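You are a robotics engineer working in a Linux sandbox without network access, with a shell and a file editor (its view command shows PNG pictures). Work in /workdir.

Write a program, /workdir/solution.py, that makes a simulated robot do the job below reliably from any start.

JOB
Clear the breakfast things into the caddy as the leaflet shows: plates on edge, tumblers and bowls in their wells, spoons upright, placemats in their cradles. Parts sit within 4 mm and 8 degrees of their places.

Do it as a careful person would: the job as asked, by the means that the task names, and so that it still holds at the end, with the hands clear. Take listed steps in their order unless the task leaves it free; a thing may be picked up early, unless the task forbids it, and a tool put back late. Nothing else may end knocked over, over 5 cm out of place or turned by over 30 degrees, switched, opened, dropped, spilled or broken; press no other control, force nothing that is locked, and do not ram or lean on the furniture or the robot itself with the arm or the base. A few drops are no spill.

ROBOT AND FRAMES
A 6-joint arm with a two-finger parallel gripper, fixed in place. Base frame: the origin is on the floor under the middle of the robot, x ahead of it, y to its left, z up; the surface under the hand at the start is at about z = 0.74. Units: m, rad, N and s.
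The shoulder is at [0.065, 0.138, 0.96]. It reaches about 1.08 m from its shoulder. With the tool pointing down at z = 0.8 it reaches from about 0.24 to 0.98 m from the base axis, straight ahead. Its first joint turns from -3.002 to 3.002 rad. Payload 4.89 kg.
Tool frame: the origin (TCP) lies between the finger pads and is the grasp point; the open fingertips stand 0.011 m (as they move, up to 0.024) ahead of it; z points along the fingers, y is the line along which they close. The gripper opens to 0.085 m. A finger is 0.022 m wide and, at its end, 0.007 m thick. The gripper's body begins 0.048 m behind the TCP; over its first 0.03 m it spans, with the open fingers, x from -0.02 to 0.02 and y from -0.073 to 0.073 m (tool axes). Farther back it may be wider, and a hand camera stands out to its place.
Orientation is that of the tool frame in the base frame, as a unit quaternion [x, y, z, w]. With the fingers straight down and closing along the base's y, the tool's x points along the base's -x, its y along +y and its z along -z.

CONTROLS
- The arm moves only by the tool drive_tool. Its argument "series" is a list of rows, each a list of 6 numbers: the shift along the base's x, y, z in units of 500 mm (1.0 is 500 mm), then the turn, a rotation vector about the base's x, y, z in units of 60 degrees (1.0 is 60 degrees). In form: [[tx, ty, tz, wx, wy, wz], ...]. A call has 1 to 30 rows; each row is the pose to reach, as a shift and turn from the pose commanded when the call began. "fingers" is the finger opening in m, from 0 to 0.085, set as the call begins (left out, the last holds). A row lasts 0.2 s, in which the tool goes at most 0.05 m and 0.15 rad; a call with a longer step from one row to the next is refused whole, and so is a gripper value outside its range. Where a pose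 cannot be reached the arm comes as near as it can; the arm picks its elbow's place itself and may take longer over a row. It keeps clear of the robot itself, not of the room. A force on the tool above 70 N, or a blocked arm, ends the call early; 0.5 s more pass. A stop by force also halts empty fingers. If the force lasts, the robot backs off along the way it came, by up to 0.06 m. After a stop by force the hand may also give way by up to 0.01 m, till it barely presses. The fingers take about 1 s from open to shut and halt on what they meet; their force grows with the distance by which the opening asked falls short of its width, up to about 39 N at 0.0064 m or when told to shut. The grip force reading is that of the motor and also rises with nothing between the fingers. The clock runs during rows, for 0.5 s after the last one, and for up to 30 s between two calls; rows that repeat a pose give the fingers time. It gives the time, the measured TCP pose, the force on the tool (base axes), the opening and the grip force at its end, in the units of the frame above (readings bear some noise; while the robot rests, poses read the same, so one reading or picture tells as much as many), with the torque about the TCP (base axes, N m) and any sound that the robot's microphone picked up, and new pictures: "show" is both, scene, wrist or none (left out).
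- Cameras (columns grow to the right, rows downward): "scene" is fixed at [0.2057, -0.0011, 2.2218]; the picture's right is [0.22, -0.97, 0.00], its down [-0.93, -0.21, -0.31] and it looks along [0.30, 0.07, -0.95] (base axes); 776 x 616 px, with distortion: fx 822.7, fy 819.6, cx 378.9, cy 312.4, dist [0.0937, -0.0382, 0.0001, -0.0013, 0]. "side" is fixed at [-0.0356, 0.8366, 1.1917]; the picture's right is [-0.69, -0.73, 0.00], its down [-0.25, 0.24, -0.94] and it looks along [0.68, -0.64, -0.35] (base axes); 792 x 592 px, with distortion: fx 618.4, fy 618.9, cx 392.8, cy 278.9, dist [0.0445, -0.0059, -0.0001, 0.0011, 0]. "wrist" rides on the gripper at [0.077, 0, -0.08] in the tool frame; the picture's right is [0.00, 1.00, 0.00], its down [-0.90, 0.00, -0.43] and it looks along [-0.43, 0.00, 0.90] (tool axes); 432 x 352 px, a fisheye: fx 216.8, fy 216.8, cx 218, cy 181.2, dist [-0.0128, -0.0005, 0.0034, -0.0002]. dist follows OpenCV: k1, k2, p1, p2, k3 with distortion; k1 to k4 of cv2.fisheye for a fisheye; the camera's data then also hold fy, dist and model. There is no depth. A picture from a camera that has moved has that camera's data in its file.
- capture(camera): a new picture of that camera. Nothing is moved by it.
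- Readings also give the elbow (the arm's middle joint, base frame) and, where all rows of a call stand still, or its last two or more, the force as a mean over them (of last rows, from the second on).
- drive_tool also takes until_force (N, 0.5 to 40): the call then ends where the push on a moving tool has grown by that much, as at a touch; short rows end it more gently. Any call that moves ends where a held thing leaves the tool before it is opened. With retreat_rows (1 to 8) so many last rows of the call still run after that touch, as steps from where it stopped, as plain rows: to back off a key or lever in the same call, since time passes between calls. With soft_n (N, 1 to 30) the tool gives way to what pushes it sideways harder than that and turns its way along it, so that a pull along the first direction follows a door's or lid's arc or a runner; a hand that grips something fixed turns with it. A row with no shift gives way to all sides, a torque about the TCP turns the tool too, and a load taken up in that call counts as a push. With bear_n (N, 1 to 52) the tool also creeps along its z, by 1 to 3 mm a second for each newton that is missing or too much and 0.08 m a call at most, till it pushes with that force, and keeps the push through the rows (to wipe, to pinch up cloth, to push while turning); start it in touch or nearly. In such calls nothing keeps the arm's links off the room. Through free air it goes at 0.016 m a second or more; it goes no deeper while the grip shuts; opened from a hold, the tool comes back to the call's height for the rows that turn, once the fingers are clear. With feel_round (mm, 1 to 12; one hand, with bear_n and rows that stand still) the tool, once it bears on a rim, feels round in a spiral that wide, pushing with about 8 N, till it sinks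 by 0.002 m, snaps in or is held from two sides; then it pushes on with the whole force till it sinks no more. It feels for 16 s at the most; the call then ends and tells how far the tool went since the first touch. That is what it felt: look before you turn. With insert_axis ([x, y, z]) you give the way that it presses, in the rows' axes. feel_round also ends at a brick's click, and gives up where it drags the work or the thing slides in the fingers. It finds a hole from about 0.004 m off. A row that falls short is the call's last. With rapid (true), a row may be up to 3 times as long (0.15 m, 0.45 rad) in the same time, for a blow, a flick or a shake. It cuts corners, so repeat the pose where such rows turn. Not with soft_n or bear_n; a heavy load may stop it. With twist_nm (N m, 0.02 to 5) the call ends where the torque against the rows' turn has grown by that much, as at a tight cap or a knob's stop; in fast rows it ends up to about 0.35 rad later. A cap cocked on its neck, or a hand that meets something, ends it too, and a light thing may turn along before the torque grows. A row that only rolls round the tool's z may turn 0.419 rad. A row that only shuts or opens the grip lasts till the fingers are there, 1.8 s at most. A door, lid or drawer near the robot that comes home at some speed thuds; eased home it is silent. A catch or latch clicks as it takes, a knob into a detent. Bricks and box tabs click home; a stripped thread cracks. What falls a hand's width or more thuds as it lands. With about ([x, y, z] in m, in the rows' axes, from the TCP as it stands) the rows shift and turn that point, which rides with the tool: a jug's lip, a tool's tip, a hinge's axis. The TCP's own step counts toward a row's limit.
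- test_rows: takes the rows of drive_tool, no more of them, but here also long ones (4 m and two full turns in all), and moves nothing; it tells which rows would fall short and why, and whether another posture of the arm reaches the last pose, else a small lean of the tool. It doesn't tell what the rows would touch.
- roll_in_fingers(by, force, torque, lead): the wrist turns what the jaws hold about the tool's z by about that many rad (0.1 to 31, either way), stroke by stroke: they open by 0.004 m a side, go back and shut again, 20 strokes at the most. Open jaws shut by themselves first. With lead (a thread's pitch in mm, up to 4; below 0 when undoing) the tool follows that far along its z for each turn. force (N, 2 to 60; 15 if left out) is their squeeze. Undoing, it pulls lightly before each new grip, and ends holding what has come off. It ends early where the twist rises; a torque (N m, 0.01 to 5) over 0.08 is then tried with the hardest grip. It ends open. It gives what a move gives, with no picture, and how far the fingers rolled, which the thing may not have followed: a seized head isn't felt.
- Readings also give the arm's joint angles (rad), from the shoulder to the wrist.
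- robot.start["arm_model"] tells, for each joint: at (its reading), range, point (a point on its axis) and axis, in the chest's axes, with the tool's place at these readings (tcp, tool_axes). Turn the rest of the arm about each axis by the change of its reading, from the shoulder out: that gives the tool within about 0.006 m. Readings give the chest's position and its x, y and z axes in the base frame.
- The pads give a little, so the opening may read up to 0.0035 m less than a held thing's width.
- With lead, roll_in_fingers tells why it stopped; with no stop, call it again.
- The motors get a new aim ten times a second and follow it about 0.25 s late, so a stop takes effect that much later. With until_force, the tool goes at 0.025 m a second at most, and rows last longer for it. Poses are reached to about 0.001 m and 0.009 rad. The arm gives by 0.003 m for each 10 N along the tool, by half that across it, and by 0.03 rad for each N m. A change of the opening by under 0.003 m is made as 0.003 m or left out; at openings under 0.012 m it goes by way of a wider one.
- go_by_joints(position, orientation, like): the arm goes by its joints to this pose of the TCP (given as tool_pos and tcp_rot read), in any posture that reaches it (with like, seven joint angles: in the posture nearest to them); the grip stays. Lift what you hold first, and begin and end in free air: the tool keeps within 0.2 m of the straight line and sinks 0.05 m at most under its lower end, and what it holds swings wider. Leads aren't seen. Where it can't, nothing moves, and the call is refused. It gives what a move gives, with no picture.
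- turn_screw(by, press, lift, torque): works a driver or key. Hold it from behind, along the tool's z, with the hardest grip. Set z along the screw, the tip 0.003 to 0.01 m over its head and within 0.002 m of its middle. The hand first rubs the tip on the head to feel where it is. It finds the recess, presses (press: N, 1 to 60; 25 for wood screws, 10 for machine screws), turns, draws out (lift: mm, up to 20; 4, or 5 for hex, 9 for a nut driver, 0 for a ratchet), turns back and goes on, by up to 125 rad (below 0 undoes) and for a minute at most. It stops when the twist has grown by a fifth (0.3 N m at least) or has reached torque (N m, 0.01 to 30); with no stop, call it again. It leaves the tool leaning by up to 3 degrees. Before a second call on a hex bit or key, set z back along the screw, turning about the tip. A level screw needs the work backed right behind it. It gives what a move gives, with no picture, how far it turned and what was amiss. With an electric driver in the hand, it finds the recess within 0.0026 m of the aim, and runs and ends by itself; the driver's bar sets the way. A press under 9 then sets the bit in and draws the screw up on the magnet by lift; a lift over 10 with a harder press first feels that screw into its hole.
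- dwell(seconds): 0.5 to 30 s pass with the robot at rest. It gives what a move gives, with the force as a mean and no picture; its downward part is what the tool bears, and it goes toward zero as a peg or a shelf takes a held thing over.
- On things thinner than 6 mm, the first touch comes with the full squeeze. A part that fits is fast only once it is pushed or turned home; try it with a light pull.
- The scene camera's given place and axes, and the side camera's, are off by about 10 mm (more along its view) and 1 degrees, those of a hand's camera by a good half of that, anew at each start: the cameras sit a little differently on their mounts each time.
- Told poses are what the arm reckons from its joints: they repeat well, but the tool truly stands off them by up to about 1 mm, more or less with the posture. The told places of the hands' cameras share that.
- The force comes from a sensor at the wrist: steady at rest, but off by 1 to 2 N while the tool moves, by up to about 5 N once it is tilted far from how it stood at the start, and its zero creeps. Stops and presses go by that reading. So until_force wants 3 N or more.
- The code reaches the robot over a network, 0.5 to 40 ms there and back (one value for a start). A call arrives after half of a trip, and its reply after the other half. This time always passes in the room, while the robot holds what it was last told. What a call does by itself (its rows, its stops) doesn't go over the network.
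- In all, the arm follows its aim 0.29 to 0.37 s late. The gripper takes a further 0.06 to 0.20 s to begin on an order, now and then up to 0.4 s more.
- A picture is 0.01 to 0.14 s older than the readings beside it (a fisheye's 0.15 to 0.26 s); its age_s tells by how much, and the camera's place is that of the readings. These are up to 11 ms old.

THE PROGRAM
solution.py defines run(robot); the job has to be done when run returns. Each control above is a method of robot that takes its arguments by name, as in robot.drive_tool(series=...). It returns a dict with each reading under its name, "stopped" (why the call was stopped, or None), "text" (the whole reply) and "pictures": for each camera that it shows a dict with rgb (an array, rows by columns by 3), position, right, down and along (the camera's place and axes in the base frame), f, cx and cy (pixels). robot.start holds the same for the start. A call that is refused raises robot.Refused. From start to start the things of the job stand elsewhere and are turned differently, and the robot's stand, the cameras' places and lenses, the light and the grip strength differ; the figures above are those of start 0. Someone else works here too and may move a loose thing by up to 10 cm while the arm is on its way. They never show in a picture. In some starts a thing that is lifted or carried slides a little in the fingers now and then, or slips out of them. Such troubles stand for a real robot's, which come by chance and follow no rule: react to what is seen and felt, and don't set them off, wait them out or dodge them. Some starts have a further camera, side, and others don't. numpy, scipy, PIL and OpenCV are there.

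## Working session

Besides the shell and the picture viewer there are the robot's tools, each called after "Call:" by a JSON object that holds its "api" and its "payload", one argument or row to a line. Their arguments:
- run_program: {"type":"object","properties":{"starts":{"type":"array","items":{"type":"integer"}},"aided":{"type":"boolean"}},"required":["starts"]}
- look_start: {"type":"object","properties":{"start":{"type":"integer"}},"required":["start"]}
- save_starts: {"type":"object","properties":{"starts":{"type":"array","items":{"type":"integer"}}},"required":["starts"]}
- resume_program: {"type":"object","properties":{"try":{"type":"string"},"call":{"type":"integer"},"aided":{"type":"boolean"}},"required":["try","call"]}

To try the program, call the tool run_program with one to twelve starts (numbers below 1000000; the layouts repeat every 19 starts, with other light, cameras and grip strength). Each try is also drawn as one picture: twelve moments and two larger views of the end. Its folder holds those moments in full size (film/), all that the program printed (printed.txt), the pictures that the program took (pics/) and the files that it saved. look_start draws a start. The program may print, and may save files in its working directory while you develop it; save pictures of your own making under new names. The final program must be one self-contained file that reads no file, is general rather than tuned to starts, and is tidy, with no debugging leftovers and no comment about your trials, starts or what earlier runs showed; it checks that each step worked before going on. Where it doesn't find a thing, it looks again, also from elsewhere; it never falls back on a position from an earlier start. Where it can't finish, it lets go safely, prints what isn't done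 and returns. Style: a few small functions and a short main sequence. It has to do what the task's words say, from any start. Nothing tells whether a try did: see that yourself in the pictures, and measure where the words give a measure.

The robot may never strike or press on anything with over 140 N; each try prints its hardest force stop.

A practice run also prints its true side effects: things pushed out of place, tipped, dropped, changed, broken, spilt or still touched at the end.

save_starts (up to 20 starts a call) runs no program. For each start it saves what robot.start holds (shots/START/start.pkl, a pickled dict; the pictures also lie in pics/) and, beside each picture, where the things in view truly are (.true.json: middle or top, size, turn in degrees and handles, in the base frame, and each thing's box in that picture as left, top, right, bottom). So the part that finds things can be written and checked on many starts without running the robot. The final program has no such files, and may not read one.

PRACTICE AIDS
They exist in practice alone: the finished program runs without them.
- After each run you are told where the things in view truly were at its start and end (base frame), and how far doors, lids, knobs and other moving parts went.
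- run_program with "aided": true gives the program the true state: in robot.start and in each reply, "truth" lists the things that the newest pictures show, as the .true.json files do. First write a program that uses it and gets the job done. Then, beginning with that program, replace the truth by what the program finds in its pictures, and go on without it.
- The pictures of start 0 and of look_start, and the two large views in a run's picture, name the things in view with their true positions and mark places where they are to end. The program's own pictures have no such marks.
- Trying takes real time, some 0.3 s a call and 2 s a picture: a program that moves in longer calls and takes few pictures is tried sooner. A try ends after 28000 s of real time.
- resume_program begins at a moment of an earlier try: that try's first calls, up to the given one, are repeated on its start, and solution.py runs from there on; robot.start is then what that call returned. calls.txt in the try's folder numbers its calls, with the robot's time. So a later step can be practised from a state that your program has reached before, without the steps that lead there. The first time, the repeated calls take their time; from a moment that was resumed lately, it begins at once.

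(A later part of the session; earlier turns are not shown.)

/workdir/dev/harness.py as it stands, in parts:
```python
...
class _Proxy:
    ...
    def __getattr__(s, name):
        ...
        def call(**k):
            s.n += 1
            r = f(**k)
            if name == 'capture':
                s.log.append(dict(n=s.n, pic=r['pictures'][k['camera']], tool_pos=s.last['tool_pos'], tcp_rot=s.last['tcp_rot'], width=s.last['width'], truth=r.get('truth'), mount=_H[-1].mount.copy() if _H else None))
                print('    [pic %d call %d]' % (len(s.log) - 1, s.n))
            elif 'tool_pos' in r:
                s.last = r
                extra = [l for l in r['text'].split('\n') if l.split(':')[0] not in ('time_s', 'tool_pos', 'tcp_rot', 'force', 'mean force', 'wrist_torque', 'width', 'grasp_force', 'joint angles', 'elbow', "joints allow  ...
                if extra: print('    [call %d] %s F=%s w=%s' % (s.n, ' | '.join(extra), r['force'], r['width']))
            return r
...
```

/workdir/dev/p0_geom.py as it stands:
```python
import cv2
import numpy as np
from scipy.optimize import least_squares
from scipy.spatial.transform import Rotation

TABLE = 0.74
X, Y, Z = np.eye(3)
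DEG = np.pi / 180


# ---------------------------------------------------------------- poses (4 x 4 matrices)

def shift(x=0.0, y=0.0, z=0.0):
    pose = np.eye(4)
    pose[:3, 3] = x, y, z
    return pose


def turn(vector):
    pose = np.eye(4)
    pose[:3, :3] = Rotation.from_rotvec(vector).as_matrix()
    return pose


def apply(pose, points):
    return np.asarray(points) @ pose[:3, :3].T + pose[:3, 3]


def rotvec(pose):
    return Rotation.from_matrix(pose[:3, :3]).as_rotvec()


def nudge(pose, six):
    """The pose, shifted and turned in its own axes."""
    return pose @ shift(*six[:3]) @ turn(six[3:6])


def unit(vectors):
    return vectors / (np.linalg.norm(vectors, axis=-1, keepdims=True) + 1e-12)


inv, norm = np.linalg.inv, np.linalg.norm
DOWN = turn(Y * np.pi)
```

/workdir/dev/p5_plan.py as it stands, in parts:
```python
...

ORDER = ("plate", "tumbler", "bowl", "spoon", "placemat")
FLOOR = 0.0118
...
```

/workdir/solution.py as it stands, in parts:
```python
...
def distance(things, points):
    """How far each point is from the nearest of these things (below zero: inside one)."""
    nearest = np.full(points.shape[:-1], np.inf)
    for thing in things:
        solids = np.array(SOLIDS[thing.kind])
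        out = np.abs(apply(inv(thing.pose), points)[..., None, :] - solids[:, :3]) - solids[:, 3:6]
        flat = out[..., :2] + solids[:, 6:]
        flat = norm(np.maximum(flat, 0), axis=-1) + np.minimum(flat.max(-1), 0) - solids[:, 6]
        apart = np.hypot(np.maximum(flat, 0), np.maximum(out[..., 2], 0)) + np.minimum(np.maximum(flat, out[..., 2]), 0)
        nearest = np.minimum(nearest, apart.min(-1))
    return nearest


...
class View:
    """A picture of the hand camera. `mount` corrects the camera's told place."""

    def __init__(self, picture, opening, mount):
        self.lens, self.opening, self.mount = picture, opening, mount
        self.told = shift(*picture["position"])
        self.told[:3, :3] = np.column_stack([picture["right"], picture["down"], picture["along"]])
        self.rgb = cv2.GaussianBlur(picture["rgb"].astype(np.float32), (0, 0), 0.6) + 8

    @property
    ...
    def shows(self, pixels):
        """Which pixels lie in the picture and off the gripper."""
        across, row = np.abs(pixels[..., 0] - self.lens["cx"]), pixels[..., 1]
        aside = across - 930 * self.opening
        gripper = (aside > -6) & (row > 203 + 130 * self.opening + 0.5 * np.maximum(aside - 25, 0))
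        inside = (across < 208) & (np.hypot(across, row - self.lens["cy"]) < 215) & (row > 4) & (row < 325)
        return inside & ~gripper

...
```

View /workdir/v/a.png

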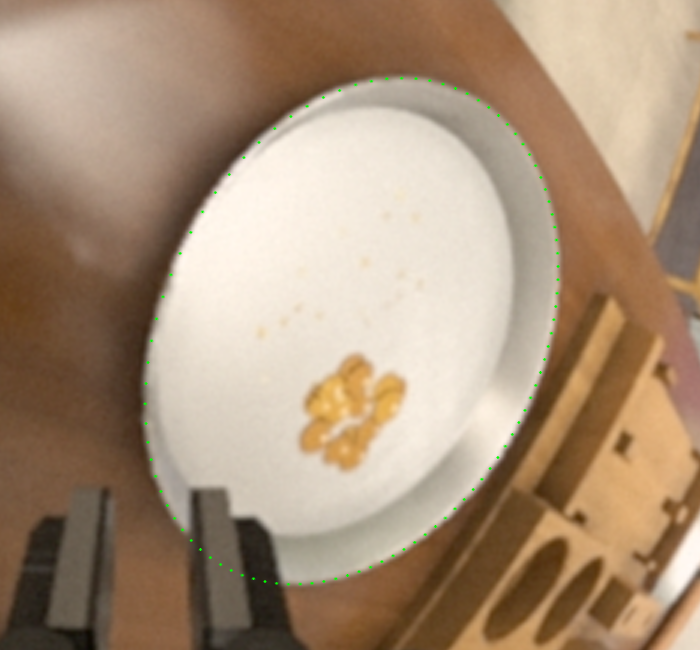

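```bash
cd /workdir && mkdir -p old && cp -r dev old/dev1 && cat > dev/p2_shapes.py <<'EOF'
# ---------------------------------------------------------------- the things' shapes
# A thing's origin is its middle and its z axis is its long or round axis. The caddy's origin is on
# the table, with x to the right and y to the back as in the leaflet's view from above.
# An outline is a table of rows: point, outward normal, tint. The tint weighs the logarithms
# of red, green and blue so that their sum is higher inside the outline than outside.

STEEL, RED, WOOD = np.array([-0.7, 0, 1.0]), np.array([1.0, -1, 0]), np.array([0, 1.3, -0.3])
CANE, PAPER = np.array([1.5, 0, -0.5]), np.array([0, 0, 1.0])
LYING = turn(Y * 90 * DEG)


def line(start, end, normal, tint, step=0.005):
    count = max(2, int(norm(np.subtract(end, start)) / step))
    points = np.linspace(start, end, 2 * count + 1)[1::2]
    return np.hstack([points, np.tile([*normal, *tint], (count, 1))])


def oblong(x0, x1, y0, y1, z, tint, step=0.005):
    corners = [(x0, y0, z), (x1, y0, z), (x1, y1, z), (x0, y1, z), (x0, y0, z)]
    return np.vstack([line(a, b, n, tint, step) for a, b, n in zip(corners, corners[1:], (-Y, X, Y, -X))])


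def oval(x, y, z, radii, tint, count=48):
    angles = np.arange(count) * 2 * np.pi / count
    rays, radii = np.c_[np.cos(angles), np.sin(angles), 0 * angles], np.r_[radii * np.ones(2), 1]
    return np.hstack([rays * radii + (x, y, z), unit(rays / radii), np.tile(tint, (count, 1))])


def turned(spin, *parts):
    """The parts of an outline, joined and turned."""
    rows = np.vstack(parts)
    return np.hstack([apply(spin, rows[:, :3]), apply(spin, rows[:, 3:6]), rows[:, 6:]])


def block(x0, x1, y0, y1, z0, z1, rounding=0.0):
    """A solid: middle, half sizes, and the radius of its corners round z."""
    return [(x0 + x1) / 2, (y0 + y1) / 2, (z0 + z1) / 2, (x1 - x0) / 2, (y1 - y0) / 2, (z1 - z0) / 2, rounding]


def drum(radius, z0, z1):
    return block(-radius, radius, -radius, radius, z0, z1, radius)


WELLS_X, HOLES_X, HOLES_Y = (0.0575, 0.1363), (-0.1245, -0.0445), 0.0071
CADDY_BLOCKS = [(-0.18, 0.18, -0.132, 0.132, 0, 0.01), (0.015, 0.1792, -0.0256, 0.1305, 0, 0.034),
                (-0.15, -0.02, -0.0096, 0.0244, 0, 0.05), (-0.1565, -0.1455, -0.131, -0.028, 0, 0.034),
                (0.1458, 0.1568, -0.131, -0.028, 0, 0.034)]
CADDY_BLOCKS += [(x - 0.0097, x + 0.0097, *ys, 0, 0.03) for x in (-0.1, 0.1003)
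                 for ys in ((-0.1312, -0.1256), (-0.0857, -0.0739), (-0.0337, -0.028))]
RACK = (-0.18, 0.01, 0.0545, 0.126, 0, 0.088)

OUTLINES = {
    "caddy": np.vstack([oblong(*b[:4], b[5], WOOD) for b in CADDY_BLOCKS]
                       + [oval(x, y, 0.034, r, -WOOD) for x in WELLS_X for y, r in ((0.094, 0.0261), (0.016, 0.0342))]
                       + [oval(x, HOLES_Y, 0.05, 0.0074, -WOOD, 16) for x in HOLES_X]),
    "leaflet": np.vstack([line((-0.21, -0.095, 0), (0.21, -0.095, 0), -Y, PAPER, 0.01)]
                         + [line((0.21 * s, 0.6 * z - 0.11, z), (0.21 * s, 0.6 * z - 0.08, z), X * s, PAPER, 0.003)
                            for s in (-1, 1) for z in (0.02, 0.05, 0.085)]),
    "plate": oval(0, 0, 0.0095, 0.09, STEEL, 96),
    "tumbler": oval(0, 0, 0.042, 0.029, STEEL),
    "bowl": oval(0, 0, 0.0185, 0.037, STEEL),
    "spoon": turned(inv(LYING), oblong(-0.0725, 0.0115, -0.006, 0.006, 0, RED, 0.002),
                    oval(0.0515, 0, 0, (0.021, 0.0135), STEEL, 32)),
    "placemat": turned(inv(LYING), *[line((-0.125, 0.0175 * s, 0), (0.125, 0.0175 * s, 0), Y * s, CANE) for s in (-1, 1)],
                       *[line((x * s, -0.007, 0.017), (x * s, 0.007, 0.017), X * s * side, -STEEL, 0.0015)
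                         for s in (-1, 1) for x, side in ((0.005, -1), (0.126, 1))]),
    "toppled": turned(inv(LYING), *[line((-0.04, 0.022 * s, 0), (0.04, 0.027 * s, 0), Y * s, STEEL, 0.004) for s in (-1, 1)],
                      *[line((x, -0.012, 0.02), (x, 0.012, 0.02), X * np.sign(x), STEEL, 0.003) for x in (-0.0425, 0.0425)]),
}
SLENDER = ("spoon", "placemat", "toppled")
SOLIDS = {
    "caddy": [block(*b) for b in CADDY_BLOCKS + [RACK]],
    "leaflet": [block(-0.215, 0.215, -0.1 + 0.6 * z, 0.1, z, z + 0.03) for z in np.arange(0, 0.26, 0.03)],
    "plate": [drum(0.09, -0.01, 0.01)],
    "tumbler": [drum(0.029, -0.0425, 0.0425)],
    "bowl": [drum(0.037, -0.019, 0.019)],
    "spoon": [drum(0.006, -0.0725, 0.03), block(-0.004, 0.004, -0.0135, 0.0135, 0.03, 0.0725)],
    "placemat": [drum(0.0175, -0.14, 0.14)],
}
RESTING = {"caddy": shift(), "leaflet": shift(), "plate": shift(z=0.01), "tumbler": shift(z=0.0425),
           "bowl": shift(z=0.019), "spoon": shift(z=0.006) @ LYING, "placemat": shift(z=0.0175) @ LYING,
           "toppled": shift(z=0.0265) @ turn(Y * 86.5 * DEG)}


class Thing:
    def __init__(self, kind, pose):
        self.kind, self.pose = kind, pose

    @property
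    def aspect(self):
        """The name of the outline that it shows."""
        return "toppled" if self.kind == "tumbler" and self.pose[2, 2] < 0.6 else self.kind

    def surface(self):
        """Points that span its solids."""
        points = []
        for *middle, x, y, z, rounding in SOLIDS[self.kind]:
            ring = oval(0, 0, 0, x, Z, 4 + int(200 * x)) if rounding else oblong(-x, x, -y, y, 0, Z, 0.015)
            points += [ring[:, :3] + middle + Z * level for level in np.linspace(-z, z, 2 + int(z / 0.015))]
        return apply(self.pose, np.vstack(points))


def distance(things, points):
    """How far each point is from the nearest of these things (below zero: inside one)."""
    nearest = np.full(points.shape[:-1], np.inf)
    for thing in things:
        local = np.moveaxis(apply(inv(thing.pose), points), -1, 0)
        for *middle, x, y, z, rounding in SOLIDS[thing.kind]:
            a, b, up = (np.abs(p - m) - half for p, m, half in zip(local, middle, (x - rounding, y - rounding, z)))
            nearest = np.minimum(nearest, corner(corner(a, b) - rounding, up))
    return nearest


def corner(a, b):
    """The signed distance from the quarter plane where a and b are both below zero."""
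    return np.sqrt(np.maximum(a, 0) ** 2 + np.maximum(b, 0) ** 2) + np.minimum(np.maximum(a, b), 0)


EOF
cat > dev/p3_vision.py <<'EOF'
# ---------------------------------------------------------------- seeing

class View:
    """A picture of the hand camera. `mount` corrects the camera's told place."""

    def __init__(self, picture, opening, mount):
        self.lens, self.opening, self.mount = picture, opening, mount
        self.told = shift(*picture["position"])
        self.told[:3, :3] = np.column_stack([picture["right"], picture["down"], picture["along"]])
        self.rgb = cv2.GaussianBlur(picture["rgb"].astype(np.float32), (0, 0), 0.6) + 8

    @property
    def camera(self):
        return nudge(self.told, self.mount)

    def project(self, points):
        lens, local = self.lens, apply(inv(self.camera), points)
        angle = np.arctan2(norm(local[..., :2], axis=-1), local[..., 2])[..., None]
        angle = angle * np.polyval([*lens["dist"][::-1], 1], np.minimum(angle, 1.3) ** 2)
        return unit(local[..., :2]) * angle * (lens["f"], lens["fy"]) + (lens["cx"], lens["cy"])

    def shows(self, pixels):
        """Which pixels lie in the picture and off the gripper."""
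        across, row = np.abs(pixels[..., 0] - self.lens["cx"]), pixels[..., 1]
        aside = across - 930 * self.opening
        gripper = (aside > -6) & (row > 203 + 130 * self.opening + 0.5 * np.maximum(aside - 25, 0))
        inside = (across < 208) & (np.hypot(across, row - self.lens["cy"]) < 215) & (row > 4) & (row < 325)
        return inside & ~gripper

    def colours(self, pixels):
        pixels = pixels.astype(np.float32)
        return cv2.remap(self.rgb, pixels[..., 0], pixels[..., 1], cv2.INTER_CUBIC, borderMode=cv2.BORDER_REPLICATE)


def slopes(views, grid, tint):
    """The direction in which the tint rises, on a level grid of points, averaged over the views."""
    total, weights = 0, 1e-6
    for view in views:
        pixels, ray = view.project(grid), view.camera[:3, 3] - grid
        weight = (view.shows(pixels) * unit(ray)[..., 2] / (ray ** 2).sum(-1)).clip(0)[..., None]
        level = cv2.GaussianBlur(np.log(np.maximum(view.colours(pixels), 4)) @ tint, (0, 0), 1.0)
        slope = np.dstack(np.gradient(level))
        slope = np.dstack([slope, -(slope * ray[..., :2]).sum(-1) / np.maximum(ray[..., 2], 0.01)])
        total = total + weight * slope / np.maximum(norm(slope, axis=-1, keepdims=True), 0.07)
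        weights = weights + weight
    return (total / weights).astype(np.float32)


def search(views, outline, middle, reach, spins, cell):
    """The poses within reach (along x, y, z) of `middle` in which the outline matches the views
    best, with their scores."""
    border = int(norm(outline[:, :3], axis=1).max() / cell) + 2
    xs, ys, levels = (np.arange(-int(r / cell), int(r / cell) + 1) for r in reach)
    wide = [np.arange(cells[0] - border, cells[-1] + border + 1) for cells in (xs, ys)]
    grid = middle + cell * np.stack(np.meshgrid(*wide, [0], indexing="ij"), -1)[:, :, 0]
    layer = cache(lambda level, *tint: slopes(views, grid + cell * level * Z, np.array(tint)))
    best, which = np.zeros((len(xs), len(ys))), np.zeros((len(xs), len(ys), 2), int)
    for number, spin in enumerate(spins):
        rows = turned(spin, outline).astype(np.float32)
        cells = (np.round(rows[:, :3] / cell).astype(int) + (border, border, 0)).tolist()
        for level in levels:
            score = -sum(layer(level + k, *row[6:])[i:i + len(xs), j:j + len(ys)] @ row[3:6]
                         for (i, j, k), row in zip(cells, rows)) / len(rows)
            which[score > best], best = (number, level), np.maximum(best, score)
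    peaks = map(tuple, np.argwhere((best == cv2.dilate(best, np.ones((9, 9), np.uint8))) & (best > 0)))
    return [(best[i, j], shift(*middle + cell * np.array([xs[i], ys[j], which[i, j, 1]])) @ spins[which[i, j, 0]])
            for i, j in sorted(peaks, key=lambda at: -best[at])[:10]]


def edges(view, thing, reach, screens):
    """Looks across the thing's outline for its edges. Gives their points (in its own axes), the
    pixels found, the normals there, weights, and how many of the points were in sight."""
    outline, eye = OUTLINES[thing.aspect], apply(inv(thing.pose), view.camera[:3, 3])
    if thing.aspect in SLENDER:
        outline = turned(turn(Z * np.arctan2(-eye[1], -eye[0])), outline)
    points = apply(thing.pose, outline[:, :3])
    normals = outline[:, 3:6] @ thing.pose[:3, :3].T
    face = thing.pose[:3, :3] @ (unit(eye * (1, 1, 0)) if thing.aspect in SLENDER else Z)
    pixels = view.project(points)
    along = unit(view.project(points + 1e-4 * np.cross(face, normals)) - pixels)
    across = along[:, ::-1] * (1, -1)
    across *= np.sign(((view.project(points + 1e-4 * normals) - pixels) * across).sum(1))[:, None]
    sight = points[:, None] + unit(view.camera[:3, 3] - points)[:, None] * np.arange(0.004, 0.16, 0.006)[:, None]
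    visible = view.shows(pixels) & (distance(screens, sight).min(1) > -0.001)
    steps = np.arange(-reach - 1, reach + 1.01, 0.25)
    colours = np.mean([view.colours((pixels + k * along)[:, None] + steps[:, None] * across[:, None])
                       for k in (-1.5, 0, 1.5)], 0)
    level = (colours / colours.mean(1, keepdims=True) * outline[:, None, 6:]).sum(-1)
    drop, steps = level[:, :-6] - level[:, 6:], steps[4:-4]
    before, here, after = drop[:, :-2], drop[:, 1:-1], drop[:, 2:]
    strength = here * ((here >= before) & (here > after)) * np.exp(-0.5 * (steps / reach) ** 2)
    at = np.arange(len(points)), strength.argmax(1)
    offset = steps[at[1]] + 0.125 * (before - after)[at] / np.minimum((before - 2 * here + after)[at], -1e-6)
    good = visible & (strength[at] > 0.06)
    found = pixels + offset[:, None] * across
    return outline[good, :3], found[good], across[good], np.minimum(strength[at][good] / 0.25, 1), visible.sum()


def fit(views, thing, leeway, screens=(), frame=None, reaches=(6, 4, 2.5, 2)):
    """Draws the thing's outline onto the edges in the views. `leeway` is how far it may plausibly
    shift and turn, in the frame (the base's axes at its middle, if none is given); six further
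    numbers let the camera's mount be fitted too. Gives the fitted thing, with `share` (how much of
    its visible outline matches) and `sight` (how many whole outlines' worth was visible)."""
    frame = shift(*thing.pose[:3, 3]) if frame is None else frame
    mount, leeway = views[0].mount, np.array(leeway) + 1e-9
    x = np.r_[np.zeros(6), mount][:len(leeway)] / leeway

    def moved(x):
        mount[:len(x) - 6] = (x * leeway)[6:]
        return Thing(thing.kind, nudge(frame, x * leeway) @ inv(frame) @ thing.pose)

    def misses(x):
        pose = moved(x).pose
        return np.concatenate([((view.project(apply(pose, points)) - pixels) * normals).sum(1) * weights
                               for view, (points, pixels, normals, weights, _) in zip(views, found)])

    for reach in reaches:
        found = [edges(view, moved(x), reach, screens) for view in views]
        for _ in range(3):
            miss = misses(x)
            slope = np.array([misses(x + step) - miss for step in 1e-3 * np.eye(len(x))]) / 1e-3
            trust = slope / (1 + (miss / (reach / 4)) ** 2)
            x = x - np.linalg.solve(trust @ slope.T + np.eye(len(x)), trust @ miss + x)
    fitted, whole = moved(x), len(OUTLINES[thing.aspect])
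    fitted.sight = sum(f[-1] for f in found) / whole
    fitted.share = (np.abs(misses(x)) < 1.2).sum() / whole / max(fitted.sight, 0.25)
    return fitted


FLAT, ASKEW = (0.01, 0.01, 0.0004, 0, 0, 0.1), (0.01, 0.01, 0.01, 0.1, 0.1, 0.1)
YAWS = {"caddy": range(0, 360, 3), "leaflet": range(-130, -49, 3), "spoon": range(0, 360, 5),
        "placemat": range(0, 180, 3), "toppled": range(0, 360, 10)}
TILTS = {"plate": range(0, 91, 10), "tumbler": range(0, 46, 15), "toppled": range(60, 106, 15),
         "bowl": range(0, 76, 15), "spoon": range(30, 151, 12), "placemat": range(69, 91, 7)}


def sparse(aspect, count):
    return OUTLINES[aspect][::max(1, len(OUTLINES[aspect]) // count)]


def search_table(views, aspect):
    """Poses in which a thing may rest on the table."""
    rest = shift(0.75, 0.05, TABLE) @ RESTING[aspect]
    spins = [turn(Z * yaw * DEG) @ turn(rotvec(rest)) for yaw in YAWS.get(aspect, [0])]
    large = aspect in ("caddy", "leaflet")
    return search(views, sparse(aspect, 160 if large else 40), rest[:3, 3], (0.48, 0.8, 0), spins, 0.004 if large else 0.003)


def search_askew(views, aspect, near):
    """Poses in which a thing may lie near a point, tilted or on top of something."""
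    step = 8 if aspect in ("spoon", "placemat") else 12
    spins = [turn(Z * yaw * DEG) @ turn(Y * tilt * DEG) for tilt in TILTS[aspect]
             for yaw in np.linspace(0, 360, 1 + int(360 / step * np.sin(tilt * DEG)), endpoint=False)]
    return search(views, sparse(aspect, 24), np.r_[near[:2], TABLE + 0.06], (0.17, 0.17, 0.05), spins, 0.004)


EOF
sed -i 's/^import cv2/from functools import cache\n\nimport cv2/' dev/p0_geom.py
python3 --version
cat > dev/ld.py <<'EOF'
import pickle,glob,re,time,os,json
for f in os.environ.get('PARTS','p0_geom p1_kin p2_shapes p3_vision p4_hand p5_plan p6_job').split(): exec(open(f'/workdir/dev/{f}.py').read())
np.set_printoptions(precision=2,suppress=True,linewidth=170)
KIND={'clearing caddy':'caddy','breakfast plate':'plate','steel curry bowl':'bowl','steel tumbler':'tumbler','breakfast spoon':'spoon','rolled placemat':'placemat','leaflet':'leaflet'}
def yaw(T): return np.degrees(np.arctan2(T[1,0],T[0,0]))
def bgr(pic,k=1): return cv2.resize((255*(pic['rgb'][:,:,::-1]/255)**.75).astype(np.uint8),None,fx=k,fy=k,interpolation=cv2.INTER_CUBIC)
def draw(v,thing,k=2,im=None,col=(0,255,0)):
    if im is None: im=bgr(v.lens,k)
    for u in v.project(apply(thing.pose,OUTLINES[thing.aspect][:,:3])):
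        if np.abs(u).max()<2000: cv2.circle(im,tuple(((u+.5)*k*8-4).round().astype(int)),6,col,-1,cv2.LINE_AA,3)
    return im
def mont(ims,n):
    ims=list(ims)
    while len(ims)%n: ims.append(np.zeros_like(ims[0]))
    return np.vstack([np.hstack(ims[i:i+n]) for i in range(0,len(ims),n)])
LEAF={0:(.998,.002,-85),1:(.979,-.137,-86),2:(1.003,-.209,-95),3:(1.103,-.152,-85),4:(1.057,-.067,-86),5:(.931,-.026,-86),6:(1.054,-.19,-90),7:(.941,-.077,-99),8:(.891,-.156,-93),9:(.862,-.247,-91),11:(.884,-.047,-99),12:(1.023,.01,-98),13:(1.1,-.105,-93),15:(.999,-.131,-90),17:(.945,-.053,-88),14:(.98,.014,-94),10:(.98,-.09,-88),16:(.95,-.078,-87),18:(.95,0,-93)}
def flat(t): return Thing(KIND[t['name']],shift(*t['centre'][:2],TABLE)@turn(Z*t['yaw']*DEG)@RESTING[KIND[t['name']]])
def layout(s):
    T=[flat(t) for t in json.load(open(f'/workdir/shots/{s}/pics/000_scene.true.json'))['things'] if t['name']!='leaflet']
    return T[0],Thing('leaflet',shift(*LEAF[s][:2],TABLE)@turn(Z*LEAF[s][2]*DEG)),T[1:]
def load(run): return pickle.load(open(f'/workdir/runs/{run}/log.pkl','rb'))
def view(e,mount=None): return View(e['pic'],e['width'],e['mount'].copy() if mount is None else mount)
def tool(e): return shift(*e['tool_pos'])@turn(Rotation.from_quat(e['tcp_rot']).as_rotvec())
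EOF
cat > dev/t5.py <<'EOF'
import os; os.environ['PARTS']='p0_geom p1_kin p2_shapes p3_vision'
exec(open('/workdir/dev/ld.py').read())
import sys
for run in sys.argv[1:]:
    log=load(run); s=int(run.split('start')[1])%19; caddy,leaf,things=layout(s); m=log[12]['mount']
    views=[view(e,m) for e in log[:6]]; o=run[4:]; t0=time.time()
    for kind in ('caddy','leaflet','plate','placemat','bowl','tumbler','spoon'):
        true=[t for t in things+[caddy,leaf] if t.kind==kind]; T=[];F=[(0,0)]
        for sc,p in search_table(views,kind)[:2 if kind in('caddy','leaflet') else 7]:
            err=min(norm((p-t.pose)[:2,3]) for t in true)
            if kind in('caddy','leaflet'): (T if err<.02 else F).append((sc,0)); continue
            f=fit(views,Thing(kind,p),FLAT,[t for t in things+[caddy,leaf] if norm((p-t.pose)[:2,3])>.01 or t.kind!=kind],reaches=(3,2))
            err=min(norm((f.pose-t.pose)[:2,3]) for t in true)
            (T if err<.005 else F).append((sc,f.share))
        o+=f' | {kind[:4]} '+','.join('%d/%d'%(a*100,b*100) for a,b in T[:2])+' x%d/%d'%tuple(100*np.array(max(F,key=sum)))
    print(o,'%.0fs'%(time.time()-t0),flush=True)
EOF
export OMP_NUM_THREADS=1; (python3 dev/t5.py 008_start{0,1,2,5,10,14} 009_start{3,4,6} > v/o1.txt 2>&1 &  python3 dev/t5.py 009_start{7,8,9,11,12,13,15,16,17} > v/o2.txt 2>&1; wait); cat v/o1.txt v/o2.txt
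```

```text
Python 3.13.15
start0 | cadd 67/0 x27/0 | leaf 74/0 x44/0 | plat 94/95,80/90 x28/54 | plac 80/88,77/75 x54/65 | bowl 91/100,86/100 x66/32 | tumb 88/95,70/72 x41/39 | spoo 87/98,85/97 x67/66 7s
start1 | cadd 67/0 x28/0 | leaf 82/0 x50/0 | plat 87/98,85/94 x23/40 | plac 85/82 x76/92 | bowl 91/100,91/100 x51/42 | tumb 79/93,75/77 x41/38 | spoo 82/90,75/98 x56/75 7s
start2 | cadd 64/0 x30/0 | leaf 83/0 x50/0 | plat 87/89,86/92 x26/72 | plac 80/77,77/84 x52/60 | bowl 91/96,86/100 x60/29 | tumb 87/91,83/90 x36/50 | spoo 86/97,82/90 x68/72 7s
start5 | cadd 66/0 x31/0 | leaf 73/0 x53/0 | plat 94/96,89/97 x26/44 | plac 82/82,82/90 x56/66 | bowl 91/100,88/100 x59/34 | tumb 89/97,85/98 x42/65 | spoo 84/95,77/93 x64/71 7s
start10 | cadd 64/0 x29/0 | leaf  x85/0 | plat 93/100,81/90 x25/50 | plac 84/75,78/90 x57/65 | bowl 91/96,86/91 x62/44 | tumb 89/95,85/90 x37/55 | spoo 86/97,84/90 x67/87 7s
start14 | cadd 67/0 x32/0 | leaf 77/0 x48/0 | plat 93/97,85/92 x29/33 | plac 83/76,82/91 x55/60 | bowl 91/98,90/93 x57/36 | tumb 82/94,79/93 x38/55 | spoo 85/97,84/95 x65/78 7s
start3 | cadd 56/0 x29/0 | leaf 75/0 x43/0 | plat 83/94,80/88 x24/62 | plac 79/70 x72/78 | bowl 89/100,89/100 x63/38 | tumb 85/94,83/91 x48/56 | spoo 82/88,60/90 x65/61 7s
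start4 | cadd 61/0 x25/0 | leaf 81/0 x41/0 | plat 92/100,82/97 x23/47 | plac 80/94,80/77 x54/68 | bowl 89/96,84/100 x37/40 | tumb 88/100,49/62 x43/52 | spoo 82/98,75/87 x65/73 7s
start6 | cadd 62/0 x28/0 | leaf 80/0 x42/0 | plat 91/99,82/94 x32/53 | plac 85/83,80/87 x54/60 | bowl 90/100,80/91 x51/24 | tumb 72/84,70/98 x46/70 | spoo 81/95,80/99 x61/79 7s
start7 | cadd 59/0 x27/0 | leaf 71/0 x42/0 | plat 93/96,84/93 x29/52 | plac 81/91,80/73 x55/63 | bowl 90/99,85/95 x40/33 | tumb 87/95,87/95 x39/68 | spoo 83/91,81/98 x65/74 8s
start8 | cadd 63/0 x33/0 | leaf 83/0 x53/0 | plat 79/87,73/91 x23/48 | plac 85/89,80/88 x57/62 | bowl 87/97,81/91 x40/39 | tumb 84/98,60/95 x44/66 | spoo 86/91,86/97 x66/73 7s
start9 | cadd 63/0 x26/0 | leaf 87/0 x56/0 | plat 82/92,71/85 x22/50 | plac 85/82,81/86 x57/57 | bowl 88/96,86/91 x50/48 | tumb 78/80,76/94 x40/64 | spoo 84/88,83/98 x69/68 7s
start11 | cadd 59/0 x26/0 | leaf 72/0 x50/0 | plat 88/91,87/92 x26/31 | plac 84/79,79/84 x55/59 | bowl 91/97,89/100 x39/33 | tumb 81/98,71/88 x38/84 | spoo 84/99,83/93 x65/73 7s
start12 | cadd 59/0 x30/0 | leaf 74/0 x43/0 | plat 88/97,80/94 x30/30 | plac 77/76,77/90 x52/62 | bowl 91/100,90/100 x67/41 | tumb 90/100,89/100 x52/69 | spoo 86/90,85/98 x69/79 7s
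start13 | cadd 59/0 x30/0 | leaf 82/0 x47/0 | plat 87/97,82/92 x26/56 | plac 83/87,73/85 x51/61 | bowl 90/100,76/98 x65/34 | tumb 88/100,83/93 x51/66 | spoo 79/92,78/99 x60/69 7s
start15 | cadd 61/0 x28/0 | leaf 84/0 x41/0 | plat 93/77,83/93 x23/29 | plac 81/90,79/67 x56/65 | bowl 92/100,91/97 x53/31 | tumb 87/96,83/91 x37/91 | spoo 84/95,79/97 x64/74 7s
start16 | cadd 61/0 x29/0 | leaf 84/0 x44/0 | plat 93/100,83/92 x27/50 | plac 81/95,78/76 x52/68 | bowl 91/100,90/100 x41/31 | tumb 87/100,83/97 x36/64 | spoo 84/98,83/93 x64/70 7s
start17 | cadd 65/0 x27/0 | leaf 82/0 x51/0 | plat 84/89,83/90 x27/57 | plac 86/78,83/95 x56/66 | bowl 91/100,91/100 x56/28 | tumb 88/94,81/77 x42/72 | spoo 86/87,76/90 x68/68 7s
```

```bash
cd /workdir && python3 - <<'EOF'
p='dev/p3_vision.py'; s=open(p).read()
s=s.replace('''pixels) * normals).sum(1) * weights
                               for view, (points, pixels, normals, weights, _) in zip(views, found)])''','''pixels) * normals).sum(1)
                               for view, (points, pixels, normals, *_) in zip(views, found)])''')
s=s.replace('''for view in views]
        for _ in range(3):''','''for view in views]
        weights = np.concatenate([f[3] for f in found])
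        for _ in range(3):''')
s=s.replace('trust = slope / (1 + (miss / (reach / 4)) ** 2)','trust = slope * weights ** 2 / (1 + (miss / (reach / 4)) ** 2)')
s=s.replace('fitted.share = (np.abs(misses(x)) < 1.2).sum() / whole','fitted.share = weights[np.abs(misses(x)) < 1.6].sum() / whole')
open(p,'w').write(s)
EOF
cat > dev/t6.py <<'EOF'
import os; os.environ['PARTS']='p0_geom p1_kin p2_shapes p3_vision'
exec(open('/workdir/dev/ld.py').read())
import sys,collections
rng=np.random.default_rng(0); R=collections.defaultdict(list)
for run in sys.argv[2:]:
    log=load(run); s=int(run.split('start')[1])%19; caddy,leaf,things=layout(s)
    L=open(f'/workdir/runs/{run}/trace.txt').read().split('\n')
    for n,l in enumerate(L):
        if not l.startswith('  seen'): continue
        i=int(re.search(r'pic (\d+)',L[n-1]).group(1)); e=log[i]; v=view(e)
        on=[flat(t) for t in e['truth'] if t['centre'][2]<TABLE+RESTING[KIND[t['name']]][2,3]+.003 and KIND[t['name']] not in('caddy','leaflet')]
        placed=[]
        for t in e['truth']:
            k=KIND[t['name']]
            if k not in('caddy','leaflet') and t['centre'][2]>=TABLE+RESTING[k][2,3]+.003:
                placed.append(Thing(k,shift(*t['centre'])@turn(rotvec(caddy.pose))@{'plate':turn(X*87*DEG),'placemat':LYING}.get(k,shift())))
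        for t in on+[caddy]:
            oth=[o for o in on+placed+[caddy,leaf] if o is not t or t is caddy]
            g=Thing(t.kind,shift(*rng.normal(0,.001,2))@t.pose); f=fit([v],g,FLAT,oth)
            if f.sight>.3: R[t.kind].append((1,f.sight,f.share,norm((f.pose-t.pose)[:2,3]),norm(t.pose[:3,3]-v.camera[:3,3]),s,i))
            a=rng.uniform(0,6.3); g=Thing(t.kind,shift(*rng.uniform(.03,.1)*np.array([np.cos(a),np.sin(a)]))@t.pose)
            if t is caddy or distance(oth,g.surface()).min()>0:
                f=fit([v],g,FLAT,oth if t is not caddy else [o for o in oth if o is not t]+[g])
                if f.sight>.3: R[t.kind].append((0,f.sight,f.share,norm((f.pose-g.pose)[:2,3]),norm(t.pose[:3,3]-v.camera[:3,3]),s,i))
pickle.dump(dict(R),open(sys.argv[1],'wb'))
EOF
export OMP_NUM_THREADS=1; (python3 dev/t6.py v/r1.pkl 008_start{0,1,2,5,10,14} 009_start{3,6} &  python3 dev/t6.py v/r2.pkl 009_start{7,8,9,11,12,13,15,16,17} ; wait); python3 - <<'EOF'
import pickle,numpy as np
np.set_printoptions(precision=2,suppress=True,linewidth=170)
A,B=[pickle.load(open(f'/workdir/v/r{i}.pkl','rb')) for i in (1,2)]
for k in A:
    r=np.array(A[k]+B[k])
    for lo,hi in ((0,.25),(.25,.4),(.4,2)):
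        m=(r[:,4]>lo)&(r[:,4]<=hi)&(r[:,1]>.4); t=r[m&(r[:,0]==1)]; f=r[m&(r[:,0]==0)]
        if len(t) and len(f): print(k,lo,len(t),'true share',np.percentile(t[:,2],[0,5,25,50]),'err',np.percentile(t[:,3]*1000,[50,90,100]),len(f),'false',np.percentile(f[:,2],[50,90,100]))
EOF
```

```text
bowl 0 55 true share [0.63 0.84 0.99 1.  ] err [0.8  1.31 2.08] 46 false [0.02 0.07 0.21]
bowl 0.25 17 true share [0.83 0.89 0.95 1.  ] err [1.9  3.71 5.66] 14 false [0.03 0.18 0.2 ]
bowl 0.4 2 true share [0.26 0.28 0.33 0.4 ] err [3.72 4.6  4.82] 4 false [0.11 0.17 0.18]
spoon 0 78 true share [0.52 0.61 0.71 0.81] err [1.04 1.9  2.83] 54 false [0.   0.08 0.41]
spoon 0.25 49 true share [0.52 0.59 0.69 0.74] err [1.39 2.83 6.08] 36 false [0.03 0.13 0.44]
spoon 0.4 8 true share [0.07 0.1  0.33 0.61] err [5.44 6.79 7.95] 5 false [0.02 0.24 0.31]
plate 0 36 true share [0.7  0.85 0.94 0.98] err [0.8  1.46 2.12] 20 false [0.08 0.9  1.  ]
plate 0.4 3 true share [0.57 0.57 0.59 0.61] err [3.85 4.21 4.3 ] 3 false [0.32 0.7  0.8 ]
caddy 0.25 2 true share [0.85 0.85 0.85 0.86] err [1.01 1.12 1.14] 2 false [0.19 0.3  0.33]
caddy 0.4 10 true share [0.64 0.64 0.67 0.78] err [0.91 1.76 4.69] 10 false [0.27 0.35 0.6 ]
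tumbler 0 36 true share [0.01 0.76 0.98 1.  ] err [0.88 1.45 1.98] 29 false [0.02 0.08 0.12]
tumbler 0.25 2 true share [0.38 0.39 0.44 0.5 ] err [5.87 6.23 6.32] 3 false [0.   0.11 0.14]
tumbler 0.4 3 true share [0.06 0.07 0.12 0.18] err [2.91 5.5  6.15] 2 false [0.03 0.06 0.06]
placemat 0 60 true share [0.53 0.73 0.81 0.84] err [0.92 2.02 2.98] 51 false [0.01 0.16 0.75]
placemat 0.25 38 true share [0.4  0.43 0.63 0.71] err [1.7  4.24 6.93] 30 false [0.03 0.28 0.34]
placemat 0.4 5 true share [0.07 0.08 0.13 0.17] err [12.05 14.65 15.29] 5 false [0.31 0.33 0.34]
```

```bash
cd /workdir; ls; ls dev; wc -l dev/*.py; cat dev/build.sh; cat dev/p0_geom.py dev/p1_kin.py
```

```text
dev
old
pics
runs
shots
solution.py
start0
v
base.py
build.sh
e1.py
e2.py
e3.py
ev.py
fitm.py
harness.py
he14.npy
ld.py
m1.py
m2.py
m3.py
m4.py
p0_geom.py
p1_kin.py
p2_shapes.py
p3_vision.py
p4_hand.py
p5_plan.py
p6_job.py
pl.py
sh.py
slip.py
t1.py
t2.py
t3.py
t4.py
t5.py
t6.py
vis.py
   37 dev/base.py
   25 dev/e1.py
   30 dev/e2.py
   24 dev/e3.py
    6 dev/ev.py
   30 dev/fitm.py
   35 dev/harness.py
   23 dev/ld.py
   58 dev/m1.py
   70 dev/m2.py
   25 dev/m3.py
   21 dev/m4.py
   47 dev/p0_geom.py
   54 dev/p1_kin.py
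  118 dev/p2_shapes.py
  157 dev/p3_vision.py
  104 dev/p4_hand.py
  104 dev/p5_plan.py
  194 dev/p6_job.py
   21 dev/pl.py
    9 dev/sh.py
   15 dev/slip.py
    7 dev/t1.py
   21 dev/t2.py
   12 dev/t3.py
   22 dev/t4.py
   16 dev/t5.py
   25 dev/t6.py
   10 dev/vis.py
 1320 total
#!/bin/bash
cd /workdir/dev; cat p0_geom.py p1_kin.py p2_shapes.py p3_vision.py p4_hand.py p5_plan.py p6_job.py $@ > ../solution.py; python3 -c "import ast;ast.parse(open('../solution.py').read())"
from functools import cache

import cv2
import numpy as np
from scipy.optimize import least_squares
from scipy.spatial.transform import Rotation

TABLE = 0.74
X, Y, Z = np.eye(3)
DEG = np.pi / 180


# ---------------------------------------------------------------- poses (4 x 4 matrices)

def shift(x=0.0, y=0.0, z=0.0):
    pose = np.eye(4)
    pose[:3, 3] = x, y, z
    return pose


def turn(vector):
    pose = np.eye(4)
    pose[:3, :3] = Rotation.from_rotvec(vector).as_matrix()
    return pose


def apply(pose, points):
    return np.asarray(points) @ pose[:3, :3].T + pose[:3, 3]


def rotvec(pose):
    return Rotation.from_matrix(pose[:3, :3]).as_rotvec()


def nudge(pose, six):
    """The pose, shifted and turned in its own axes."""
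    return pose @ shift(*six[:3]) @ turn(six[3:6])


def unit(vectors):
    return vectors / (np.linalg.norm(vectors, axis=-1, keepdims=True) + 1e-12)


inv, norm = np.linalg.inv, np.linalg.norm
DOWN = turn(Y * np.pi)


# ---------------------------------------------------------------- the arm's build

SHOULDER = np.array([0.06, 0.0, 0.96])
UPPER_ARM, FOREARM, SIDE_STEP, WRIST_LINK, TOOL_LENGTH = 0.4246, 0.392, 0.134, 0.1, 0.242


def posture(tool):
    """For a tool pose: the angles (base, pitch, bend, roll) that orient it, the places of the
    arm's last housings, and how much reach is to spare (below zero: out of reach)."""
    wrist = tool[:3, 3] - TOOL_LENGTH * tool[:3, 2]
    x, y, _ = wrist - SHOULDER
    base = np.arctan2(y, x) - np.arcsin(SIDE_STEP / max(np.hypot(x, y), SIDE_STEP))
    local = turn(-Z * base) @ tool @ DOWN
    pitch, bend, roll = Rotation.from_matrix(local[:3, :3]).as_euler("YXZ")
    side = turn(Z * base)[:3, 1]
    link = (turn(Z * base) @ turn(Y * pitch))[:3, 0]
    forearm_end = wrist - WRIST_LINK * link - SIDE_STEP * side
    stretch = norm(forearm_end - SHOULDER)
    spare = min(UPPER_ARM + FOREARM - 0.012 - stretch, stretch - 0.17,
                0.3 * (2.95 - abs(roll)), 0.3 * (1.36 - abs(bend)), 0.3 * (1.75 - abs(pitch)))
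    aim = (forearm_end - SHOULDER) / stretch
    lift = np.arccos(np.clip((UPPER_ARM ** 2 + stretch ** 2 - FOREARM ** 2) / (2 * UPPER_ARM * stretch), -1, 1))
    elbow = SHOULDER + UPPER_ARM * (aim * np.cos(lift) + np.cross(aim, side) * np.sin(lift))
    housings = [wrist, wrist - WRIST_LINK * link, *np.linspace(forearm_end, elbow, 5)[:3]]
    return np.array([base, pitch, bend, roll]), housings, spare


def fingertips(opening):
    """How far the fingertips stand ahead of the TCP."""
    return np.sqrt(0.05715 ** 2 - (opening / 2 - 0.0052) ** 2) - 0.0325


def balls(tool, opening):
    """Balls (x, y, z, radius) that cover the fingers, the hand, its camera and the forearm."""
    tip, pad = fingertips(opening), opening / 2
    hand = [(0, 0, z, 0.045) for z in (-0.095, -0.13, -0.165)] + [(0.085, 0, -0.088, 0.026), (-0.04, 0, -0.1, 0.025)]
    for s in (-1, 1):
        hand += [(x, s * (pad + 0.002), tip - back, 0.005) for x in (-0.006, 0.006) for back in (0.005, 0.015)]
        hand += [(0, s * (pad + 0.004), tip - 0.028, 0.012), (0, s * (pad + 0.011), tip - 0.046, 0.017),
                 (0, s * (0.047 + 0.17 * pad), -0.045 - 0.5 * pad, 0.019), (0, s * (0.025 + 0.6 * pad), -0.035, 0.019)]
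    hand = np.array(hand)
    return np.vstack([np.c_[apply(tool, hand[:, :3]), hand[:, 3]], np.c_[posture(tool)[1], np.full(5, 0.065)]])


def clearance(tool, opening, things, cargo=np.zeros((0, 3)), lifts=0.0):
    """The least gap from the arm and its cargo (points, tool axes) to the things and the table,
    with the tool raised by each of the lifts. The fingers themselves may near the table."""
    covers = np.vstack([balls(tool, opening), np.c_[apply(tool, cargo), np.zeros(len(cargo))]])
    middles, radii = covers[:, :3] + np.multiply.outer(lifts, Z)[..., None, :], covers[:, 3]
    near = [t for t in things if norm(covers[:, :2] - t.pose[:2, 3], axis=1).min() < 0.31]
    over_table = np.where((radii > 0) & (radii < 0.018), np.inf, middles[..., 2] - TABLE)
    return (np.minimum(distance(near, middles), over_table) - radii).min(-1)
```

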